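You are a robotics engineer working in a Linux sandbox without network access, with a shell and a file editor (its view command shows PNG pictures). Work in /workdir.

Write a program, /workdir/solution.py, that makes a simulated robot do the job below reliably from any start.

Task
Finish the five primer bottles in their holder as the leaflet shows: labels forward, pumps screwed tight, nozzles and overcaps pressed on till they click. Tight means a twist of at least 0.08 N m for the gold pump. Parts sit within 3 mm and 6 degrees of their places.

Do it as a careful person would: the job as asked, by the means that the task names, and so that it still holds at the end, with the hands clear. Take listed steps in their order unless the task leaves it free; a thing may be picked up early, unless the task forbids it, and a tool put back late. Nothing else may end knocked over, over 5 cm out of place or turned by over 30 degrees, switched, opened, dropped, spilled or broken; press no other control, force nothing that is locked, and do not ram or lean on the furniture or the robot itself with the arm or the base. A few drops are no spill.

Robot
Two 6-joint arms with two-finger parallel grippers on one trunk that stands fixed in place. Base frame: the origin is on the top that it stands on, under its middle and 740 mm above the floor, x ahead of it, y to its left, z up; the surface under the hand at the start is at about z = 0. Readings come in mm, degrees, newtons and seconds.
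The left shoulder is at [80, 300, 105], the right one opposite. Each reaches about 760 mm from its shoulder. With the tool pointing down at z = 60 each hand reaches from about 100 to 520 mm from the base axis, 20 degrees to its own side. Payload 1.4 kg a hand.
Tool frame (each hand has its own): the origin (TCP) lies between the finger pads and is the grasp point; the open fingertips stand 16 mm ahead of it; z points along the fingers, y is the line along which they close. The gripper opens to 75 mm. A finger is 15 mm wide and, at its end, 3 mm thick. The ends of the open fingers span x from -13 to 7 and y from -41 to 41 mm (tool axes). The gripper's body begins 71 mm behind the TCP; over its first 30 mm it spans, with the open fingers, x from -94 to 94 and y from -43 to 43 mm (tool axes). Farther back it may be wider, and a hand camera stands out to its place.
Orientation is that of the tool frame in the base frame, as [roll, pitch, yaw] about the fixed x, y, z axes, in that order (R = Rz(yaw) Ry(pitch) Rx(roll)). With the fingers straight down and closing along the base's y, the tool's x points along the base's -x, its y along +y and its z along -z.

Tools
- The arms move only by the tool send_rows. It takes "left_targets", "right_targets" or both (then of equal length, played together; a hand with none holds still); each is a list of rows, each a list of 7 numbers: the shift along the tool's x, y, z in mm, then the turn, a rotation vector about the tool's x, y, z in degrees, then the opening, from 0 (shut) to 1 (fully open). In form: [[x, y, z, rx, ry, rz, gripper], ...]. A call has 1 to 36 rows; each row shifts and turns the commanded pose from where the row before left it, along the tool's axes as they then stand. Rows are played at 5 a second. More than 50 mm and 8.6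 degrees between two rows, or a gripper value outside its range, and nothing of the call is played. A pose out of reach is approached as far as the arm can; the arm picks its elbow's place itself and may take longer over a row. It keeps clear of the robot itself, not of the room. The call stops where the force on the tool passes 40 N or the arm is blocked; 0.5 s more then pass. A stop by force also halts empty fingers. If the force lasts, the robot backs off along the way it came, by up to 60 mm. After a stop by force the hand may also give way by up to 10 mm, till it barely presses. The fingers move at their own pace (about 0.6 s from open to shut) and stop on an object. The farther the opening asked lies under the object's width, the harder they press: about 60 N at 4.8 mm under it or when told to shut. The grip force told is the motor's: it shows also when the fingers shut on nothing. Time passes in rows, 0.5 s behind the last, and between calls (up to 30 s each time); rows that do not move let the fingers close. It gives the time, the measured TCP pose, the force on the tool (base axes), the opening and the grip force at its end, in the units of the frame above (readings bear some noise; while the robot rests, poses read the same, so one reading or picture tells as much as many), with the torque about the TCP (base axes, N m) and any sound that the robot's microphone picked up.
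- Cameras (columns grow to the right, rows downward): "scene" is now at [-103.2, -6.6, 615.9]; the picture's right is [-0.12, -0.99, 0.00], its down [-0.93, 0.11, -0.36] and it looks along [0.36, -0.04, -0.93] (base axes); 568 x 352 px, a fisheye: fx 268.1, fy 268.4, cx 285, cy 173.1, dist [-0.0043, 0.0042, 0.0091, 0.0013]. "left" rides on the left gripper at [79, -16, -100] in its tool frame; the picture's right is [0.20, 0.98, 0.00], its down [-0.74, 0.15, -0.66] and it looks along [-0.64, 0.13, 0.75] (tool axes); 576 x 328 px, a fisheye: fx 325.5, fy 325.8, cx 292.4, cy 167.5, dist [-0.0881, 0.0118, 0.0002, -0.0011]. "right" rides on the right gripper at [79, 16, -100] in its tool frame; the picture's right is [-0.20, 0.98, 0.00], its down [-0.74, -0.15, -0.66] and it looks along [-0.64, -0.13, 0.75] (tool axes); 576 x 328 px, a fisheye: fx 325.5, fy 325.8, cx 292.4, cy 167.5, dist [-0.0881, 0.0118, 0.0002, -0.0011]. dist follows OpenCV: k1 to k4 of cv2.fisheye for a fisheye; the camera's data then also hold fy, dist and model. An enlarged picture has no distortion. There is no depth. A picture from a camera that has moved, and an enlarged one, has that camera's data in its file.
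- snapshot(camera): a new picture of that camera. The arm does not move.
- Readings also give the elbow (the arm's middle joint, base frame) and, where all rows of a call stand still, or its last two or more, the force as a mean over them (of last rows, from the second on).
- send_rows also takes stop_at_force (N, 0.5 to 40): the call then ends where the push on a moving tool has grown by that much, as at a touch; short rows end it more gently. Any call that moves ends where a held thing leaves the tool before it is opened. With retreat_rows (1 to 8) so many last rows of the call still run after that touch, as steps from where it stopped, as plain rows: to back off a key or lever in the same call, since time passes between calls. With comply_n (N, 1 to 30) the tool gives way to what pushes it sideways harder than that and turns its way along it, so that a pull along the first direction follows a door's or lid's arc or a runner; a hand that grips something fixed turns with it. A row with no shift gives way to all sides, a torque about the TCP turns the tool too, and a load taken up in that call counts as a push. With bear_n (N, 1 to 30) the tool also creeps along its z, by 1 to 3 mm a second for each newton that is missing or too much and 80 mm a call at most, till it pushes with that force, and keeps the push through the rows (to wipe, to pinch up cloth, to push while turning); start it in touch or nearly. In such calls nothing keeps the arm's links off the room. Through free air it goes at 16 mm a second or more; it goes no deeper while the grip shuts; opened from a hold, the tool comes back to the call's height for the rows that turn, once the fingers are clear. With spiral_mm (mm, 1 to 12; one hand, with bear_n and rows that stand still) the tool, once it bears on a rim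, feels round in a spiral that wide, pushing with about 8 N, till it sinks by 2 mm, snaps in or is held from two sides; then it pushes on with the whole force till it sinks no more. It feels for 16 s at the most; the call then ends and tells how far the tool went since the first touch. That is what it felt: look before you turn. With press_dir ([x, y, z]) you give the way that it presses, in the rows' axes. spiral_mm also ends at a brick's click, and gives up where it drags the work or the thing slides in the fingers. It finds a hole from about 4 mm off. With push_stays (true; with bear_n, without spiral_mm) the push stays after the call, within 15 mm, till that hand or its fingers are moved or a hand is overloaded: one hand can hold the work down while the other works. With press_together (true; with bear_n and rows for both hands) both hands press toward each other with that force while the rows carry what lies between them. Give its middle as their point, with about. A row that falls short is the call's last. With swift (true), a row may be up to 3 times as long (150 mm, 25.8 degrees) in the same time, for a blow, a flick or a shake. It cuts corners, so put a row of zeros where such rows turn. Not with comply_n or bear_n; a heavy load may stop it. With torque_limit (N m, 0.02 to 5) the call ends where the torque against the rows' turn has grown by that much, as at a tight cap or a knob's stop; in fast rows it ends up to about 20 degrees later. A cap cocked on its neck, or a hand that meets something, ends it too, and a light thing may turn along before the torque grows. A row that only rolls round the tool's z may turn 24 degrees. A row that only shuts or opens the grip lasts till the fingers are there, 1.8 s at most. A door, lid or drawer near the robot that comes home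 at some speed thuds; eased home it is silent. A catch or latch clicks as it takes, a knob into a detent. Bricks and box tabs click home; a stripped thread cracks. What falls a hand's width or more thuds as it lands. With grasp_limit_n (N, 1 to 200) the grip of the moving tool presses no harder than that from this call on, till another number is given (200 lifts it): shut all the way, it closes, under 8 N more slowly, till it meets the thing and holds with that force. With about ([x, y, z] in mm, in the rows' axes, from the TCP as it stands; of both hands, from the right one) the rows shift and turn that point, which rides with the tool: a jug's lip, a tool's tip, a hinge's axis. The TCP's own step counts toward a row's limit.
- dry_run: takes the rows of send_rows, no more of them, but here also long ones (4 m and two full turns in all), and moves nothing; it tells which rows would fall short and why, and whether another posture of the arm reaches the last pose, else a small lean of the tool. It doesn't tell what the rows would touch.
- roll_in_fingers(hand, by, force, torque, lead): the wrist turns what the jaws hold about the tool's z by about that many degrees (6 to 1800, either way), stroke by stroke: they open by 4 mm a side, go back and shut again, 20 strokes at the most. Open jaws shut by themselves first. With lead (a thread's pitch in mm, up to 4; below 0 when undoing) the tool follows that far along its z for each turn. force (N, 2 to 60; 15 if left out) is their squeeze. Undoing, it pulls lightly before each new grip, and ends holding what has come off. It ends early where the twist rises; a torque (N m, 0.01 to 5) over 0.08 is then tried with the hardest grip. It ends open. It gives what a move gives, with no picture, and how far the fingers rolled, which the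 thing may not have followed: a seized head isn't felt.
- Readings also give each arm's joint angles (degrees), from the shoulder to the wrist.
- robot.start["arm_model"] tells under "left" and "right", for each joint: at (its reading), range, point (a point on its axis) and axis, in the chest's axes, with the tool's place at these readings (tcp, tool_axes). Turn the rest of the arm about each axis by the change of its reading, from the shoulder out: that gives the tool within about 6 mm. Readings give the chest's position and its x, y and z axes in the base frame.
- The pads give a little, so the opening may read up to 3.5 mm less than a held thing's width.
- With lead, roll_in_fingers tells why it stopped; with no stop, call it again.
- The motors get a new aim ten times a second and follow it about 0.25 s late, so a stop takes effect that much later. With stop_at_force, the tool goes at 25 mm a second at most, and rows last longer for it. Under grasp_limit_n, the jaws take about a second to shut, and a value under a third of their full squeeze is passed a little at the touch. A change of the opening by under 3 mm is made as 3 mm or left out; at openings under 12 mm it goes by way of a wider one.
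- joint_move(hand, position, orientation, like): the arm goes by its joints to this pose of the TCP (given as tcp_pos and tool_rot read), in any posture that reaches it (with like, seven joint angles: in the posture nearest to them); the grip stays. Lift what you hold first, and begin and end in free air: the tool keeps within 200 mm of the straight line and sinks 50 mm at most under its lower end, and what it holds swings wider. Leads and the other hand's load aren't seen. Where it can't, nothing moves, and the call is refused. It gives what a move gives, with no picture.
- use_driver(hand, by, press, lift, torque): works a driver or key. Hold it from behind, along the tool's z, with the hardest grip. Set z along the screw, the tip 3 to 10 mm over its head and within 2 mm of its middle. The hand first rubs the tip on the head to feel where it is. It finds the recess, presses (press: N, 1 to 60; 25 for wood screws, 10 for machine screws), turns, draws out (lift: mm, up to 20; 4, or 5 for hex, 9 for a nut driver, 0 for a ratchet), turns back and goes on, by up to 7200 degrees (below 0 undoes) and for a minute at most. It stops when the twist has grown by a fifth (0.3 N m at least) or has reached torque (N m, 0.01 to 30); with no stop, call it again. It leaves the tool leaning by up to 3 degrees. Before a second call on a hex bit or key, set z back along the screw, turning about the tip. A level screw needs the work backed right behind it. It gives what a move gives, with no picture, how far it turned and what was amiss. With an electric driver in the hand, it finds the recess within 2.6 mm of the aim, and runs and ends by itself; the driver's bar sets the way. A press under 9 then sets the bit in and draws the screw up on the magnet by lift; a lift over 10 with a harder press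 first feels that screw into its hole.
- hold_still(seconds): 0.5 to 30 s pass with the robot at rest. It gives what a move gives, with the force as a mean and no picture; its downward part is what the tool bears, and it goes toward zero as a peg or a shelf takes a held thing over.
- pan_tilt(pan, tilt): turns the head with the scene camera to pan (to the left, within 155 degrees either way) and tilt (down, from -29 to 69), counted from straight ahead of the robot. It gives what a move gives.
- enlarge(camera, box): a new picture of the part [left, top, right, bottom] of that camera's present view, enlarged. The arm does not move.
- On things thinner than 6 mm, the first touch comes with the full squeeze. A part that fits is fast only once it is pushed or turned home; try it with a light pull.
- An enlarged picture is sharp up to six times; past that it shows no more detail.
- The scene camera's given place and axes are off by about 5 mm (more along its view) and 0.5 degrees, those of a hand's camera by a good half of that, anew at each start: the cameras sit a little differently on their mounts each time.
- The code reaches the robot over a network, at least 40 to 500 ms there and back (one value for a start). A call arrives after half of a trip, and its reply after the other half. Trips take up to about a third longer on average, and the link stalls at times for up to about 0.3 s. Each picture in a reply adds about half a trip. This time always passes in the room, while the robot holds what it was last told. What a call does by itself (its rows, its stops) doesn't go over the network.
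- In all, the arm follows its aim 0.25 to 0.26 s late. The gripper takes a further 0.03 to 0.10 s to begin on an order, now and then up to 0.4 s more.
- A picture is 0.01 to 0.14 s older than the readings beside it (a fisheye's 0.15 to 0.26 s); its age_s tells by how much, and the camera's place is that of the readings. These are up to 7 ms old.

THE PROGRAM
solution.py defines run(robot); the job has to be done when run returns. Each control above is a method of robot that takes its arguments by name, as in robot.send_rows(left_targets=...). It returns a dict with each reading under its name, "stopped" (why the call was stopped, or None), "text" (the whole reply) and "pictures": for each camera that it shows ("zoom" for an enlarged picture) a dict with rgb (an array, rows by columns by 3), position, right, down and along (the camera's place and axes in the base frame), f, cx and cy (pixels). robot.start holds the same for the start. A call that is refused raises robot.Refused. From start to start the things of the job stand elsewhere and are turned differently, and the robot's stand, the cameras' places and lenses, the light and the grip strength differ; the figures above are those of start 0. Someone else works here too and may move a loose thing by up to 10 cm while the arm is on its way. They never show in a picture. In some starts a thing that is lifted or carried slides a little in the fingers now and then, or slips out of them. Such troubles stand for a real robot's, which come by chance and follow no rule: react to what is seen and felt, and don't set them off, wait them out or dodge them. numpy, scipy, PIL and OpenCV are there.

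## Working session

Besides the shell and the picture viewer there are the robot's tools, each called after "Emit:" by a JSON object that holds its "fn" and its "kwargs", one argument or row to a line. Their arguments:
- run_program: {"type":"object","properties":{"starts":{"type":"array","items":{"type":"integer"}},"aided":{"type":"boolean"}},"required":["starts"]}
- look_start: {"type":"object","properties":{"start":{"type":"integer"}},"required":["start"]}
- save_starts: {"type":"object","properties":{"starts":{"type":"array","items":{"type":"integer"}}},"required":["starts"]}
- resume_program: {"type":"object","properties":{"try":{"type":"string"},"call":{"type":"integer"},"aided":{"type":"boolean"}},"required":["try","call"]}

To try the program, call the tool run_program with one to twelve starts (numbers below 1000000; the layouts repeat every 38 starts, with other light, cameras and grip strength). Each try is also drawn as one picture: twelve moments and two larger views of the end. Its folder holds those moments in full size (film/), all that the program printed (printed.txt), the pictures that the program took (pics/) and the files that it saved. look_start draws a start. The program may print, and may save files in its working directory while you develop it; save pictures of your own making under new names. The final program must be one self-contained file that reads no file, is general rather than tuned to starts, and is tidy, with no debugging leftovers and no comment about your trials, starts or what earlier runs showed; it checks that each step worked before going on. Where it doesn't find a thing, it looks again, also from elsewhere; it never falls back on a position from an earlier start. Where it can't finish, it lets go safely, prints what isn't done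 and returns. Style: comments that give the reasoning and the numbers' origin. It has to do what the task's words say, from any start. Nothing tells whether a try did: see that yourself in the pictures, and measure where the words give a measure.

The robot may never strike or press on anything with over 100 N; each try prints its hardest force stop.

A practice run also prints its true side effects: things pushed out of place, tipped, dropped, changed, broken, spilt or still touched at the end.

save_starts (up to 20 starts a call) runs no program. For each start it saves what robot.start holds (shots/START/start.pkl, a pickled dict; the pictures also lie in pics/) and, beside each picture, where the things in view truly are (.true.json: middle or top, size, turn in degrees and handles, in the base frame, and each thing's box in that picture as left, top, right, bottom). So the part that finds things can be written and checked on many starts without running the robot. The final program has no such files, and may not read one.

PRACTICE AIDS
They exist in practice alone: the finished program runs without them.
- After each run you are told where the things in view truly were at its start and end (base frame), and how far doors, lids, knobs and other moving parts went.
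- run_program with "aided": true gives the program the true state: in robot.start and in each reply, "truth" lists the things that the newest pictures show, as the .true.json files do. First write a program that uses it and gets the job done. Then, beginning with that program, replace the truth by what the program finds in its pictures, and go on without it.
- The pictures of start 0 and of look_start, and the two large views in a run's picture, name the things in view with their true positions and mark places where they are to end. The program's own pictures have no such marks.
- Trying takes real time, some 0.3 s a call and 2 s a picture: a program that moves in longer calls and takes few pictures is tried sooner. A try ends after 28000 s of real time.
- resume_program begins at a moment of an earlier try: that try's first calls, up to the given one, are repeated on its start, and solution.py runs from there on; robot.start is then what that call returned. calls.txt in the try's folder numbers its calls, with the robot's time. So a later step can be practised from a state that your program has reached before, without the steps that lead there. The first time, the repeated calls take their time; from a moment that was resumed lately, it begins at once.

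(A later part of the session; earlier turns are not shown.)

```bash
cd /workdir/dev; wc -l src/*; cat src/p9_handling.py
```

```text
    20 src/p0_head.py
   218 src/p1_geometry.py
   313 src/p2_vision.py
   131 src/p3_kinematics.py
   197 src/p4_robot.py
   253 src/p5_motion.py
   169 src/p6_calibration.py
   344 src/p7_survey.py
   200 src/p8_grasps.py
   380 src/p9_handling.py
   343 src/pa_job.py
  2568 total


# ======================================================================================
# Taking a part and putting it down
# ======================================================================================

def look_at(arm, point, radius=62.0):
    """A close view; a field of this size is still sharp, yet does not resolve the glossy rims."""
    return arm.rig.look(arm, around(point, radius))


def measure(view, thing, others, reach, spread, twists=(0.0,), pivot=None):
    """A thing's pose in a view, if it lies within reach mm of where it was thought to be."""
    starts = (thing.pose, locate(view, thing, others, reach, twists))
    fit = max((Fit([view], thing, others, spread, reach=7, pivot=pivot, start=start) for start in starts),
              key=lambda each: each.score)
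    trace("measure", view, thing, fit, others)
    if fit.score < 0.55 or fit.count < 25 or fit.seen < 0.2 * (thing.kind in KINDS):
        raise Trouble(f"the {thing.kind} is not where it should be")
    return fit.pose


def remeasure(view, part, others, reach):
    """Measure a loose part anew. The bench fixes its height and tilt."""
    twists = (0, -7, 7) if part.kind in COLOURS or not stands(part) else (0,)
    on_bench = part.corners()[:, 2].min() < 4 and not 0.1 < abs(part.axis[2]) < 0.99
    rest = (0.7, 0.4, 0.4) if on_bench else (3, 4, 4)
    part.pose = measure(view, part, others, reach, (reach, reach, *rest, 8), twists)


def inspect(arm, part):
    """Measure the part with the hand's camera, and also those that the fingers have to pass."""
    view = look_at(arm, part.middle, 74)
    try:
        remeasure(view, part, arm.rig.besides(part), 12.0)
    except Trouble:  # it may have rolled, or been pushed
        remeasure(view, part, arm.rig.besides(part), 36.0)
    tell_way_round(view, part, arm.rig.besides(part))
    for other in arm.rig.besides(part):
        if other.kind in KINDS and other.distance(apply(part.pose, part.skin)).min() < 35:
            with contextlib.suppress(Trouble):
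                remeasure(view, other, arm.rig.besides(other), 4.0)


def slid_poses(view, part, others, axes, pivot):
    """The likeliest few poses of a part that may have slid and swung between the pads."""
    slides, found = np.array([(x, 0, z) for x in range(-16, 17) for z in range(-8, 23)]) @ axes.T, []
    for tilt in range(-48, 49, 4):
        guess = part.at(moved(part.pose, np.r_[0, 0, 0, tilt * axes[:, 1]], pivot))
        outline = Outline(view, guess, others, count=120, plain=True)
        if len(outline.points) > 10:
            scores = outline.agreement(view.project(outline.points[:, None] + slides) - outline.pixels[:, None])
            found.append((scores.max(), shift(*slides[scores.argmax()]) @ guess.pose))
    return [pose for _, pose in sorted(found, key=lambda each: -each[0])[:6]]


def measure_hold(arm, view):
    """Measure how the held part sits. The pads centre it and keep it square to them, but it may slide."""
    part, axes = arm.held, arm.pose[:3, :3]
    pivot, others = part.point(arm.grip.height), arm.rig.besides(part)

    def fitted(pose, spread):
        return Fit([view], part.at(pose), others, spread, reach=7, axes=axes, pivot=pivot, plain=True)

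    fit = fitted(part.pose, (1.5, 0.3, 1.5, 0.7, 3, 1.5))
    if (not fit.count or in_sight(view.eye, apply(part.pose, part.skin), others).mean() < 0.4) and holds(arm, arm.grip):
        return  # something stands before it; it is measured again before it is let go
    if fit.score < 0.9:
        # The wide search may find something by chance, so it has to match clearly better.
        fits = [fitted(pose, (2, 0.3, 2, 0.7, 4, 1.5)) for pose in slid_poses(view, part, others, axes, pivot)]
        fit = max([fit] + fits, key=lambda each: each.score - 0.06 * (each is not fit))
    trace("hold", view, part, fit, others)
    if fit.score < 0.65:
        raise Trouble(f"the {part.kind} is not in the fingers as it should be")
    part.pose, arm.hold = fit.pose, inv(arm.pose) @ fit.pose


def holds(arm, grip):
    """The pads give a little, so the opening reads up to 3.5 mm less than the part's width."""
    return max(grip.width - 4.5, 1.0) < arm.width < grip.width + 1.5


def vantage(move):
    """The tool's pose from which to measure the part: right before the grasp or, if it is hidden from there, near to that."""
    arm, part, T = move.arm, move.part, move.part.pose @ inv(move.hold)
    points, others = apply(part.pose, part.skin), arm.rig.besides(part)
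    best, most = None, 0.25
    for yaw, swing in sorted(itertools.product(range(-180, 180, 30), range(-60, 61, 20)), key=norm):
        pose = drawn_back(moved(T, (0, 0, 0, 0, 0, yaw), T[:3, 3]) @ turn("y", swing), HOVER + min(norm((yaw, swing)), 60))
        if yaw == swing == 0 or rate(arm, [pose[None]], move.grip.opening)[0] > 3:
            shown = in_sight((pose @ arm.mount)[:3, 3], points, others).mean()
            if shown > 0.6:
                return pose
            if shown > most:
                best, most = pose, shown + 0.1
    if best is None:
        raise NoWay(f"the {part.kind} is hidden from all sides")
    return best


def approach(moves):
    """Bring the hand before the part for the first of these moves that the arm can make. Gives that, or None."""
    failed = collections.defaultdict(list)
    for move in moves:
        arm, T = move.arm, move.part.pose @ inv(move.hold)
        if len(failed[arm]) < 40 and not any(abs(arm.inverse(T) - q).max() < 7 for q in failed[arm]):
            take_turn(arm)
            arm.opening = move.grip.opening
            try:
                travel(arm, arm.inverse(vantage(move)), onward=[drawn_back(T, HOVER), drawn_back(T, -3)])
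                return move
            except NoWay:
                failed[arm].append(arm.inverse(T))
    return None


def grasp(move):
    """Go in from before the part, and shut the fingers on it."""
    arm, part, grip = move.arm, move.part, move.grip
    T = part.pose @ inv(move.hold)
    if norm(twist_of(inv(arm.pose) @ T)[3:]) > 15:
        travel(arm, arm.inverse(drawn_back(T, HOVER)))
    steer(arm, drawn_back(T, 35), 1.5)
    steer(arm, T, 0.8)
    set_opening(arm, 0.0, grasp_limit_n=grip.squeeze)
    trace("gripped", arm)
    if not holds(arm, grip):
        raise Trouble(f"the fingers did not get hold of the {part.kind}")
    hold = inv(arm.pose) @ part.pose
    hold[1, 3] -= apply(hold, (0, 0, grip.height))[1]
    arm.held, arm.grip, arm.hold = part, grip, aligned(hold, hold[:3, 2] * (1, 0, 1), apply(hold, (0, 0, grip.height)))


def still_suits(move):
    """Measure the part from close by, and tell whether the move can be made as planned."""
    arm, part = move.arm, move.part
    believed = part.at(part.pose)
    inspect(arm, part)
    if 6 < norm(part.middle - believed.middle) < 15:
        steer(arm, shift(*part.middle - believed.middle) @ arm.pose, 3.0)
        inspect(arm, part)
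    change = motion_between(believed.pose, part.pose, believed.middle)
    return (norm(change[:3]) < 15 and norm(change[3:]) < 60
            and rate_grasps(arm, part, move.grip, (part.pose @ inv(move.hold))[None])[0] > -1)


def pick(move):
    grasp(move)
    rise(move.arm, 30)
    measure_hold(move.arm, look_at(move.arm, move.part.middle))


def let_go(arm, height):
    """Open a little and draw back straight up."""
    opening, arm.held = min(arm.width + 12, FULL_OPENING), None
    set_opening(arm, opening)
    rise(arm, height)


def bring(arm, goals, height):
    """Carry the held part to that height over the first of these goals that the arm can get to."""
    for goal in goals[:12]:
        T = goal @ inv(arm.hold)
        with contextlib.suppress(NoWay):
            travel(arm, reachable(arm, raised(T, height)), onward=[raised(T, -3)])
            return goal
    raise Trouble(f"the {arm.held.kind} cannot be brought there as it is held")


def put_down(arm, wished=()):
    """Put the held part on the bench: in the wished pose if there is one, else wherever there is room."""
    part = arm.held
    others = sorted(rests(arm, part, arm.grip, arm.hold, free_spots(arm.rig)), key=lambda each: -each[0])
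    T = bring(arm, [*wished, *(pose for _, pose in others)], 35) @ inv(arm.hold)
    try:
        measure_hold(arm, look_at(arm, part.middle))
    finally:  # a part that cannot be made out is lowered all the same, by feel
        T = raised(T, max(-apply(T @ arm.hold, part.skin)[:, 2].min(), 2 - lowest(arm, arm.inverse(T))))
        try:
            steer(arm, raised(T, 5), 1.5)
            go_through(arm, line(arm.pose, raised(T, -1), 3.0))
        except Blocked:
            relax(arm)
        let_go(arm, 35)
    part.pose = come_to_rest(part, part.pose).pose


# ======================================================================================
# Fitting the parts
# ======================================================================================

# The height of each part's lower end over the bottle's, once it is home; measured in pictures.
SEATS = {"pump": 9.2, "nozzle": 87.0, "overcap": 78.2}
PUMP_LOOSE, THREAD_PITCH = 15.7, 3.2  # an unscrewed pump rests on the thread, two turns higher


def stack_pieces(colour, count):
    """What shows of a bottle and the parts on it; count is 1 for the bare bottle."""
    body, neck, mouth, *labels = SHAPES[colour]
    collar, step, stem, _, _, nozzle, overcap = (
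        piece.raised(height) for kind, height in SEATS.items() for piece in SHAPES[kind])
    return [body, *labels] + ([neck, mouth], [collar, step, stem], [collar, step, nozzle], [collar, overcap])[count - 1]


def carry_over(arm, base, seat):
    """Carry the held part to just above its seat on base. Gives the seat, turned as suits the arm best."""
    goals, scores = seatings(arm, arm.held, arm.hold, seat, base)
    order = np.argsort(-scores)
    return bring(arm, goals[order[scores[order] > -1]], STROKES[arm.held.kind] + 16)


class Fitting:
    """Brings a part to its seat on base, which is the holder or a bottle in it."""

    def __init__(self, arm, part, base, seat):
        self.arm, self.part, self.base, self.seat = arm, part, base, seat
        self.error = np.eye(4)  # by which base and seat seem to be displaced, to the arm as it now stands
        self.stroke = STROKES[part.kind]

    def tool(self, height):
        """The tool's pose that holds the part so high over its seat."""
        return raised(self.error @ self.seat @ inv(self.arm.hold), height)

    def height(self):
        return self.part.pose[2, 3] - (self.error @ self.seat)[2, 3]

    def find_base(self, view, pivot):
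        """Measure where base seems to be; if it shows too little, what is known so far has to do."""
        with contextlib.suppress(Trouble):
            seen = measure(view, self.base.at(self.error @ self.base.pose), self.arm.rig.besides(self.base),
                           4, (2, 2, 1, 0.3, 0.3, 0.7), pivot=pivot)
            self.error = seen @ inv(self.base.pose)

    def find_on_seat(self):
        """Measure the part, which is not held and should be on its seat; gives its twist from there."""
        pivot = self.part.point(GRIPS[self.part.kind][0].height)
        view = look_at(self.arm, pivot, 75)
        self.find_base(view, pivot)
        others = self.arm.rig.besides(self.part, self.base) + [self.base.at(self.error @ self.base.pose)]
        self.part.pose = measure(view, self.part.at(self.error @ self.seat), others, 8, (0.7, 0.7, 6, 2, 2, 3), pivot=pivot)
        return twist_of(inv(self.error @ self.seat) @ self.part.pose)

    def line_up(self, look_height, height, lead=0.0):
        """Look from look_height, and then bring the part to that height, true to the axis at lead over its end.

        Part and base are measured in one picture, so that what is left of the arm's errors drops out.
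        """
        arm, part, entry = self.arm, self.part, apply(self.seat, (0, 0, self.stroke))
        steer(arm, self.tool(look_height), 4.0)
        view = look_at(arm, (entry + part.middle) / 2, 55 + part.radius * 0.8)
        measure_hold(arm, view)
        self.find_base(view, entry)
        steer(arm, self.tool(height), 0.9 if part.kind == "pump" else 0.6, point=apply(arm.hold, (0, 0, lead)))

    def push(self, overshoot, force):
        """Aim at most so far past the seat, till the hand feels that force or a snap is heard.

        The arm gives by 1 to 3 mm for each newton, so the force grows gently.
        """
        arm, snaps, start = self.arm, self.arm.rig.snaps, self.height()
        heights = np.linspace(start, -overshoot, int((start + overshoot) / 3.5) + 2)[1:]
        for some in np.array_split(heights, max(len(heights) // 3, 1)):
            reply = arm.rig.play({arm: aims_for(arm, [self.tool(height) for height in some])})
            felt = reply[arm.name + "_ft_force"][2]
            trace("push", some[-1], self.height(), felt, arm.rig.snaps - snaps)
            if arm.rig.snaps > snaps or reply["stopped"] or felt > force or self.height() < -8:
                break
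        relax(arm)
        return arm.rig.snaps > snaps

    def insert(self):
        """Lower the held bottle or pump till it rests on its seat, and let go."""
        for _ in range(3):
            self.line_up(self.stroke + 13, self.stroke + 4)
            with contextlib.suppress(Blocked):
                if self.part.kind == "pump":  # the thin tube finds its way, but the collar has little play
                    self.line_up(20, 14, lead=52)
                self.push(6, 12)
                if abs(self.height()) < 4:
                    return let_go(self.arm, 30)
            relax(self.arm)
        raise Trouble(f"the {self.part.kind} does not go in")

    def press(self):
        """Press the held nozzle or overcap till it snaps on, which takes 10 to 13 N. Tells whether it did."""
        return self.push(90, 28)

    def press_on(self):
        """Once the part may have entered it is raised but little, and let go in any case: it would take the bottle along."""
        self.line_up(self.stroke + 13, self.stroke + 4)
        try:
            for _ in range(2):
                if self.press():
                    return
                self.line_up(min(self.stroke, self.height() + 8) + 3, min(self.stroke, self.height() + 8) + 2)
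            if not self.press():
                raise Trouble(f"the {self.part.kind} did not snap on")
        finally:
            let_go(self.arm, 25)


class Screwing:
    """Screws a pump down from above, stroke by stroke.

    The fingers stand 44 mm off the wrist's axis, so the whole arm has to go round with them.
    """

    FINGERTIPS = 67.0  # over the bottle's lower end: on the collar, loose or tight, and clear of the shoulder
    OPENING = 39.0

    def __init__(self, rig, stack, pump):
        self.rig, self.stack, self.pump = rig, stack, pump
        self.point = stack.point(self.FINGERTIPS)
        self.arm = self.first = self.span = None

    def pose(self, angle):
        """The tool's pose so far, clockwise, from where a stroke begins."""
        return hand_pose(self.point, self.first - angle, np.zeros_like(angle)) @ shift(z=-16)

    def turned(self):
        return (self.first - heading(-self.arm.pose[:3, 0]) + 60) % 360 - 60

    def strokes(self):
        """The strokes for which there is room, as (arm, first heading, span); the long and roomy ones first."""
        self.first, runs = 0.0, []
        poses = self.pose(np.arange(0, 360, 5.0))
        for arm in self.rig.arms:
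            scores = rate(arm, [poses, raised(poses, 8)], self.OPENING, [self.stack, self.pump])
            for first, count in itertools.product(range(0, 72, 2), range(7, 42, 4)):
                worst = scores[(first + np.arange(count)) % 72].min()
                if worst > 0:
                    runs.append((count + 2 * min(worst, 9) + 6 * (not arm.parked), arm, -5.0 * first, 5.0 * (count - 1)))
        return [run[1:] for run in sorted(runs, key=lambda run: -run[0])]

    def approach(self):
        for self.arm, self.first, self.span in self.strokes()[:60:3]:
            take_turn(self.arm)
            self.arm.opening = self.OPENING
            with contextlib.suppress(NoWay):
                travel(self.arm, reachable(self.arm, raised(self.pose(0), 42)),
                       onward=self.pose(np.linspace(0, self.span + 3, 7)))
                return
        raise Trouble("no hand has room to turn the pump")

    def swing(self, to, sink=0.0, **options):
        angles = np.linspace(self.turned(), to, int(abs(to - self.turned()) / 7.5) + 2)[1:]
        poses = [raised(self.pose(angle), -sink * (1 + angle / 360 * THREAD_PITCH / 2)) for angle in angles]
        self.arm.lead = np.zeros(6)  # it changes all along the stroke
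        return self.rig.play({self.arm: aims_for(self.arm, poses)}, **options)["stopped"]

    def run(self):
        self.approach()
        arm = self.arm
        fitting = Fitting(arm, self.pump, self.stack, raised(self.stack.pose, SEATS["pump"]))
        fitting.find_base(look_at(arm, self.stack.point(60), 70), self.point)
        self.point = apply(fitting.error, self.point)
        steer(arm, arm.forward(reachable(arm, raised(self.pose(0), 25))), 1.5)
        # The twist passes 0.08 N m some 30 degrees before a hard stop. A stop at 0.3 N m is well
        # above the wrist's friction, and counts once a fresh grip meets it again at once.
        total, stops = 0.0, 0
        while stops < 2:
            if total > 1500:
                raise Trouble("the pump does not get tight")
            steer(arm, self.pose(0), 0.9)
            set_opening(arm, 0.0, grasp_limit_n=35.0)
            if not holds(arm, GRIPS["pump"][0]):
                raise Trouble("the fingers did not get hold of the pump's collar")
            stopped = self.swing(self.span, sink=2.0, torque_limit=0.3)
            trace("stroke", self.turned(), stopped)
            if stopped and "torque" not in stopped:
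                raise Trouble("the hand was stopped while it turned the pump")
            stops = 0 if not stopped else stops + 1 if self.turned() < 30 else 1
            total += max(self.turned(), 40)
            set_opening(arm, self.OPENING)
            find_aim(arm)
            if stops < 2 and self.swing(0.0):
                raise Trouble("the hand was stopped on its way back round the pump")
        rise(arm, 35)
        if total < 500 and fitting.find_on_seat()[2] > 2.5:  # it takes two turns from where it rests
            raise Trouble("the pump is stuck before it is down")
```

```bash
cd /workdir/dev; cat src/pa_job.py
```

```text
# ======================================================================================
# The job
# ======================================================================================

STEPS = ("bottle", "pump", "nozzle", "overcap")  # the leaflet's order: all five of each in turn
EASY, FAIR = 8.0, 4.5  # scores of moves that leave room for errors of some millimetres, and of about one
MOST_STEPS = 120       # twenty are needed if no part has to be put aside or turned over
MOST_SETBACKS = 7      # in a row, with no part gone home in between


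class Job:
    def __init__(self, robot):
        self.rig = Rig(robot)
        self.holder = None
        self.counts = [0] * 5     # how many parts are home at each pocket, from the left
        self.stacks = [None] * 5  # each bottle with these parts, as one thing
        self.doubtful = []        # pockets at which a part may have been left on its seat, but not home
        self.stale = True         # whether the loose parts have to be looked for
        self.setbacks = 0         # since the last part went home
        self.tried = []           # the moves that were begun and did not bring a part home
        self.checks_left = 2      # of the row of bare bottles

    # ---- what is where

    def kind_for(self, pocket):
        return STEPS[self.counts[pocket]] if self.counts[pocket] else COLOURS[pocket]

    def open_pockets(self):
        return [k for k, count in enumerate(self.counts) if count == min(self.counts)]

    def base(self, pocket):
        return self.stacks[pocket] or self.holder

    def floor(self, pocket):
        return self.holder.pose @ shift(0, PITCH * (2 - pocket), POCKET_FLOOR)

    def seat(self, pocket):
        """Where the pocket's next part is to be let go."""
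        return raised(self.floor(pocket), {**SEATS, "pump": PUMP_LOOSE}.get(self.kind_for(pocket), 0.0))

    def loose(self, *kinds):
        """The loose parts of these kinds (or of all), from the left."""
        parts = [thing for thing in self.rig.things if thing.kind in (kinds or KINDS)]
        return sorted(parts, key=lambda part: -part.middle[1])

    def record(self, pocket, part):
        """The part is home, and from now on one with its bottle."""
        self.counts[pocket] += 1
        stack = Thing("stack", self.floor(pocket), stack_pieces(COLOURS[pocket], self.counts[pocket]))
        self.rig.things = self.rig.besides(part, self.stacks[pocket]) + [stack]
        self.stacks[pocket], self.doubtful, self.setbacks = stack, [], 0

    def find_fittings(self, pan, tilt):
        """Find the fixed things with the head turned so. Gives a calibration on them, or None."""
        rig = self.rig
        rig.head_error = np.eye(4)
        rig.turn_head(pan, tilt)
        view = rig.look(None, slab((200, 400), (-430, 530), (0,)).corners)
        self.holder = holder = find_holder([view])
        holder.pose = Fit([view], holder, [], (10, 10, 0.01, 0.01, 0.01, 3), reach=8).pose
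        rack = Thing("rack", holder.pose @ shift(60, -240))  # the two are bolted down together
        rig.things = [holder, rack, Thing("pole", np.eye(4)), *(Thing("foot", shift(*arm_base(side))) for side in (1, -1)),
                      *(Thing("other", holder.pose, pieces) for pieces in FITTINGS)]
        calibration = Calibration(rig, [holder, rack])
        for pan in (30, 0, -30):
            rig.turn_head(pan, tilt)
            calibration.sight(None, rig.look(None, np.vstack([holder.corners(), rack.corners()])))
        rig.things.append(find_leaflet([view], holder))
        return calibration if len(calibration.sightings) > 1 else None

    def prepare(self):
        """Find the fixed things, and calibrate both arms and all cameras on them."""
        self.rig.play({arm: arm.aims_along([PARKED]) for arm in self.rig.arms})
        calibration = self.find_fittings(0, 58) or self.find_fittings(20, 52) or self.find_fittings(-20, 64)
        if calibration is None:
            raise Trouble("the holder is not to be seen")
        for arm in self.rig.arms:
            calibration.run(arm)
            park(arm)

    def take_stock(self):
        """Forget where the loose parts were, and find them afresh."""
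        former = self.loose()
        self.rig.things = self.rig.besides(*former)
        wanted = collections.Counter(kind for pocket, colour in enumerate(COLOURS)
                                     for kind in (colour, *STEPS[1:])[self.counts[pocket]:])
        survey(self.rig, self.holder, wanted, [self.kind_for(pocket) for pocket in self.open_pockets()], former)
        self.stale = False
        trace("stock", self)

    # ---- choosing the next move

    @contextlib.contextmanager
    def holder_filled(self):
        """For planning: as if all bottles stood in the holder."""
        things, stacks = self.rig.things, self.stacks
        self.stacks = [stack or Thing("stack", self.floor(k), SHAPES[COLOURS[k]]) for k, stack in enumerate(stacks)]
        self.rig.things = self.rig.besides(*stacks) + self.stacks
        try:
            yield
        finally:
            self.rig.things, self.stacks = things, stacks

    def wiser(self, moves):
        """These moves, with those marked down that take or fit a part like one that has been tried in vain."""
        def doubt(move, other):
            grasp_twist = twist_of(move.hold @ inv(move.part.pose) @ other.part.pose @ inv(other.hold))
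            if norm(grasp_twist[:3]) < 25 and norm(grasp_twist[3:]) < 25:
                return 0.5
            same_task = (move.arm, move.part.kind, move.pocket) == (other.arm, other.part.kind, other.pocket)
            return 0.75 if same_task and move.pocket is not None and move.hold[:3, 2] @ other.hold[:3, 2] > 0.98 else 1.0

        return [move._replace(score=move.score * np.prod([doubt(move, other) for other in self.tried])) for move in moves]

    def direct(self, part, pocket, known, without=()):
        return self.wiser(direct_moves(self.rig.arms, part, self.seat(pocket), self.base(pocket), pocket, known, without))

    def relays(self, part, pockets=()):
        """Moves that put the part elsewhere, judged also by how well it can be fitted at pockets from there."""
        moves, verdicts, known = [], {}, {}
        for move in sorted(self.wiser(relay_moves(self.rig.arms, part)), key=lambda move: -move.score):
            resting = come_to_rest(part, move.goal)
            way = resting.pose[:2, 0 if stands(resting) else 2] * (part.kind in COLOURS or not stands(resting))
            key = (*np.round(resting.middle / 30), *np.round(way * 2), round(resting.axis[2]))
            if key not in verdicts and len(verdicts) < 40 and sum(score > EASY for score in verdicts.values()) < 5:
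                onward = [each.score for pocket in pockets for each in self.direct(resting, pocket, known, [part])]
                if part.kind != "pump" and not stands(resting):
                    onward.append(0.7 * righting(self.rig.arms, part, resting, known))
                verdicts[key] = max(onward, default=0.0) if pockets else ease(self.rig.arms, resting, [part])
            moves.append(move._replace(score=jointly(move.score, max(verdicts.get(key, 0.0), 0.5))))
        return moves

    def in_the_way(self):
        """Parts that lie on the holder, or so near to it that its bottles would hem them in."""
        for part in self.loose():
            gap = self.holder.pieces[0].distance(apply(inv(self.holder.pose), part.corners() * (1, 1, 0) + 5 * UP)).min()
            if gap < -2:
                yield part
            elif gap < 80 and part.kind not in COLOURS and min(self.counts) == 0:
                with self.holder_filled():
                    later = ease(self.rig.arms, part)
                if later < FAIR and ease(self.rig.arms, part) > 1.25 * later:
                    yield part

    def hindrances(self, part):
        """The loose parts without which this one would be easier to take."""
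        near = sorted(self.loose(), key=lambda other: other.distance(apply(part.pose, part.skin)).min())
        near, before = [other for other in near if other is not part][:5], ease(self.rig.arms, part)
        for count in range(1, len(near) + 1):
            if before < FAIR and ease(self.rig.arms, part, near[:count]) > before + 2:
                return near[:count][::-1]
        return []

    def ways_to_free(self, part, moves):
        """Lists of moves: the fair ones among these, those that make room round the part, and the rest."""
        yield [move for move in moves if move.score >= FAIR]
        for other in self.hindrances(part):
            yield self.relays(other)
        yield [move for move in moves if move.score < FAIR]

    def options(self):
        """Lists of possible moves, those that are preferred first."""
        for part in self.in_the_way():
            yield from self.ways_to_free(part, self.relays(part))
        pockets, known, moves = self.open_pockets(), {}, collections.defaultdict(list)
        # Parts from the left go to pockets on the left, so that mostly one arm reaches both.
        pairs = sorted((abs(rank - order) * (part.kind not in COLOURS), order, rank, part, pocket)
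                       for order, pocket in enumerate(pockets)
                       for rank, part in enumerate(self.loose(self.kind_for(pocket))))
        for *_, part, pocket in pairs:
            direct = self.direct(part, pocket, known)
            yield [move for move in direct if move.score >= EASY]
            moves[part] += [move for move in direct if move.score < EASY]
        for part in moves:  # a second grasp has its risks, too
            relays = self.relays(part, [pocket for *_, other, pocket in pairs if other is part][:2])
            moves[part] += [move._replace(score=0.75 * move.score) for move in relays]
            yield [move for move in moves[part] if move.score >= FAIR]
        for part in moves:
            yield from self.ways_to_free(part, [move for move in moves[part] if move.score < FAIR])

    def approach(self, moves):
        """The best of these moves that can be made, or None."""
        return approach(sorted(moves, key=lambda move: -move.score + 0.5 * move.arm.parked))

    # ---- doing it

    def find_on_seat(self, pocket):
        """Look from a few sides whether the pocket's next part sits on its seat, and if so, get it home."""
        part, base = Thing(self.kind_for(pocket), self.seat(pocket)), self.base(pocket)
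        self.rig.things = [thing for thing in self.rig.things if thing.kind not in KINDS or not overlap(thing, part)] + [part]
        grip = GRIPS[part.kind][0]
        moves = [Move(score, arm, part, grip, hold, part.pose, pocket) for arm in self.rig.arms
                 for group in grasps(arm, part, grip) for score, hold in group if abs(hold[0, 2]) < 0.45]
        for _ in range(3):
            move = self.approach(moves)
            if move is None:
                break
            fitting = Fitting(move.arm, part, base, move.goal)
            try:
                fitting.find_on_seat()
            except Trouble:
                moves = [other for other in moves if angle_between(other.hold[1, :3], move.hold[1, :3]) > 50]
            else:
                return self.finish(move, fitting)
        self.rig.things.remove(part)

    def finish(self, move, fitting):
        """See to it that a part that sits on its seat is home."""
        part, self.doubtful = move.part, [move.pocket]
        if part.kind in COLOURS:
            off = fitting.find_on_seat()
            trace("seated", off)
            if norm(off[:3]) > 3.5 or norm(off[3:]) > 5:
                self.doubtful = []
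                raise Trouble(f"the {part.kind} bottle does not sit in its pocket")
        elif part.kind == "pump":
            Screwing(self.rig, fitting.base, part).run()
        else:
            was_down = fitting.height() < 1  # then it may have snapped on before
            grasp(move)
            snapped = fitting.press()
            let_go(move.arm, 25)
            if not snapped and not was_down:
                raise Trouble(f"the {part.kind} did not snap on")
        self.record(move.pocket, part)

    def fit(self, move):
        """Bring the held part home."""
        base = self.base(move.pocket)
        fitting = Fitting(move.arm, move.part, base, carry_over(move.arm, base, move.goal))
        self.doubtful = [move.pocket]
        if move.part.kind in ("nozzle", "overcap"):
            fitting.press_on()
            self.record(move.pocket, move.part)
        else:
            fitting.insert()
            self.finish(move, fitting)

    def looks_right(self, stack):
        """Whether the head's camera sees the bottle with its parts where it should stand, label forward."""
        others = self.rig.besides(stack)
        for tilt in (55, 45):
            self.rig.turn_head(heading(stack.middle), tilt)
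            view = self.rig.look(None, around(stack.middle, 110))
            with contextlib.suppress(Trouble):
                seen = stack.at(measure(view, stack, others, 4, (2, 2, 2, 0.5, 0.5, 1)))
                trace("label", label_evidence(view, seen, others))
                if norm(seen.middle - stack.middle) < 7 and label_evidence(view, seen, others) > 0:
                    return True
        return False

    def check_bottles(self):
        """Before the pumps go on, a bottle that does not look right can still count as loose again."""
        self.free_hands()
        self.checks_left -= 1
        for pocket, stack in enumerate(self.stacks):
            if not self.looks_right(stack):
                self.rig.things.remove(stack)
                self.stacks[pocket], self.counts[pocket] = None, 0
        if min(self.counts) == 0:
            raise Trouble("a bottle does not stand in its pocket with its label forward")
        self.checks_left = 0

    def step(self):
        """Get one part home, or at least nearer to that."""
        trace("step", self)
        if self.doubtful:
            return self.find_on_seat(self.doubtful.pop())
        if self.counts == [1] * 5 and self.checks_left:
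            self.check_bottles()
        if self.stale:
            self.take_stock()
        move = next(filter(None, map(self.approach, self.options())), None)
        if move is None:
            self.doubtful = self.open_pockets()
            raise Trouble(f"no {STEPS[min(self.counts)]} can be taken")
        trace("move", self, move, move.pocket)
        self.tried.append(move._replace(part=move.part.at(move.part.pose)))
        if still_suits(move):
            pick(move)
            if move.pocket is None:
                put_down(move.arm, [move.goal])
            else:
                self.fit(move)
                self.tried.pop()

    def free_hands(self):
        """Put down what a hand still holds, and draw both arms back."""
        for arm in self.rig.arms:
            if not arm.parked:
                relax(arm)
                if arm.held and holds(arm, arm.grip):
                    self.doubtful = []
                    with contextlib.suppress(Trouble):
                        rise(arm, max(OVER_PARTS - arm.held.corners()[:, 2].min(), 5))
                    put_down(arm)
                else:
                    with contextlib.suppress(Trouble):
                        let_go(arm, 30)
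                park(arm)

    def work(self):
        for _ in range(MOST_STEPS):
            if min(self.counts) == len(STEPS) or self.setbacks > MOST_SETBACKS:
                return
            try:
                if self.stale:
                    self.free_hands()
                self.step()
            except Exception as trouble:  # whatever went wrong, the hands must not stay as they are
                print(f"Looking again, as {trouble}.")
                trace("trouble", self, trouble)
                self.setbacks += 1
                self.stale = True

    def report(self):
        faults = [f"the {colour} bottle is not in the holder" if count == 0 else f"the {colour} bottle has no {STEPS[count]}"
                  for colour, count in zip(COLOURS, self.counts) if count < len(STEPS)]
        faults += [f"the {colour} bottle does not look right" for colour, stack in zip(COLOURS, self.stacks)
                   if stack and not self.looks_right(stack)]
        faults += [f"the {arm.name} hand is not clear" for arm in self.rig.arms if not arm.parked]
        print("Not done: " + "; ".join(faults) + "." if faults else "All five bottles are finished.")

    def run(self):
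        try:
            self.prepare()
        except Trouble as trouble:
            print(f"Cannot begin, as {trouble}.")
        else:
            self.work()
        self.wind_up()

    def wind_up(self):
        for _ in range(3):
            with contextlib.suppress(Trouble):
                self.free_hands()
        self.report()


def run(robot):
    Job(robot).run()
```

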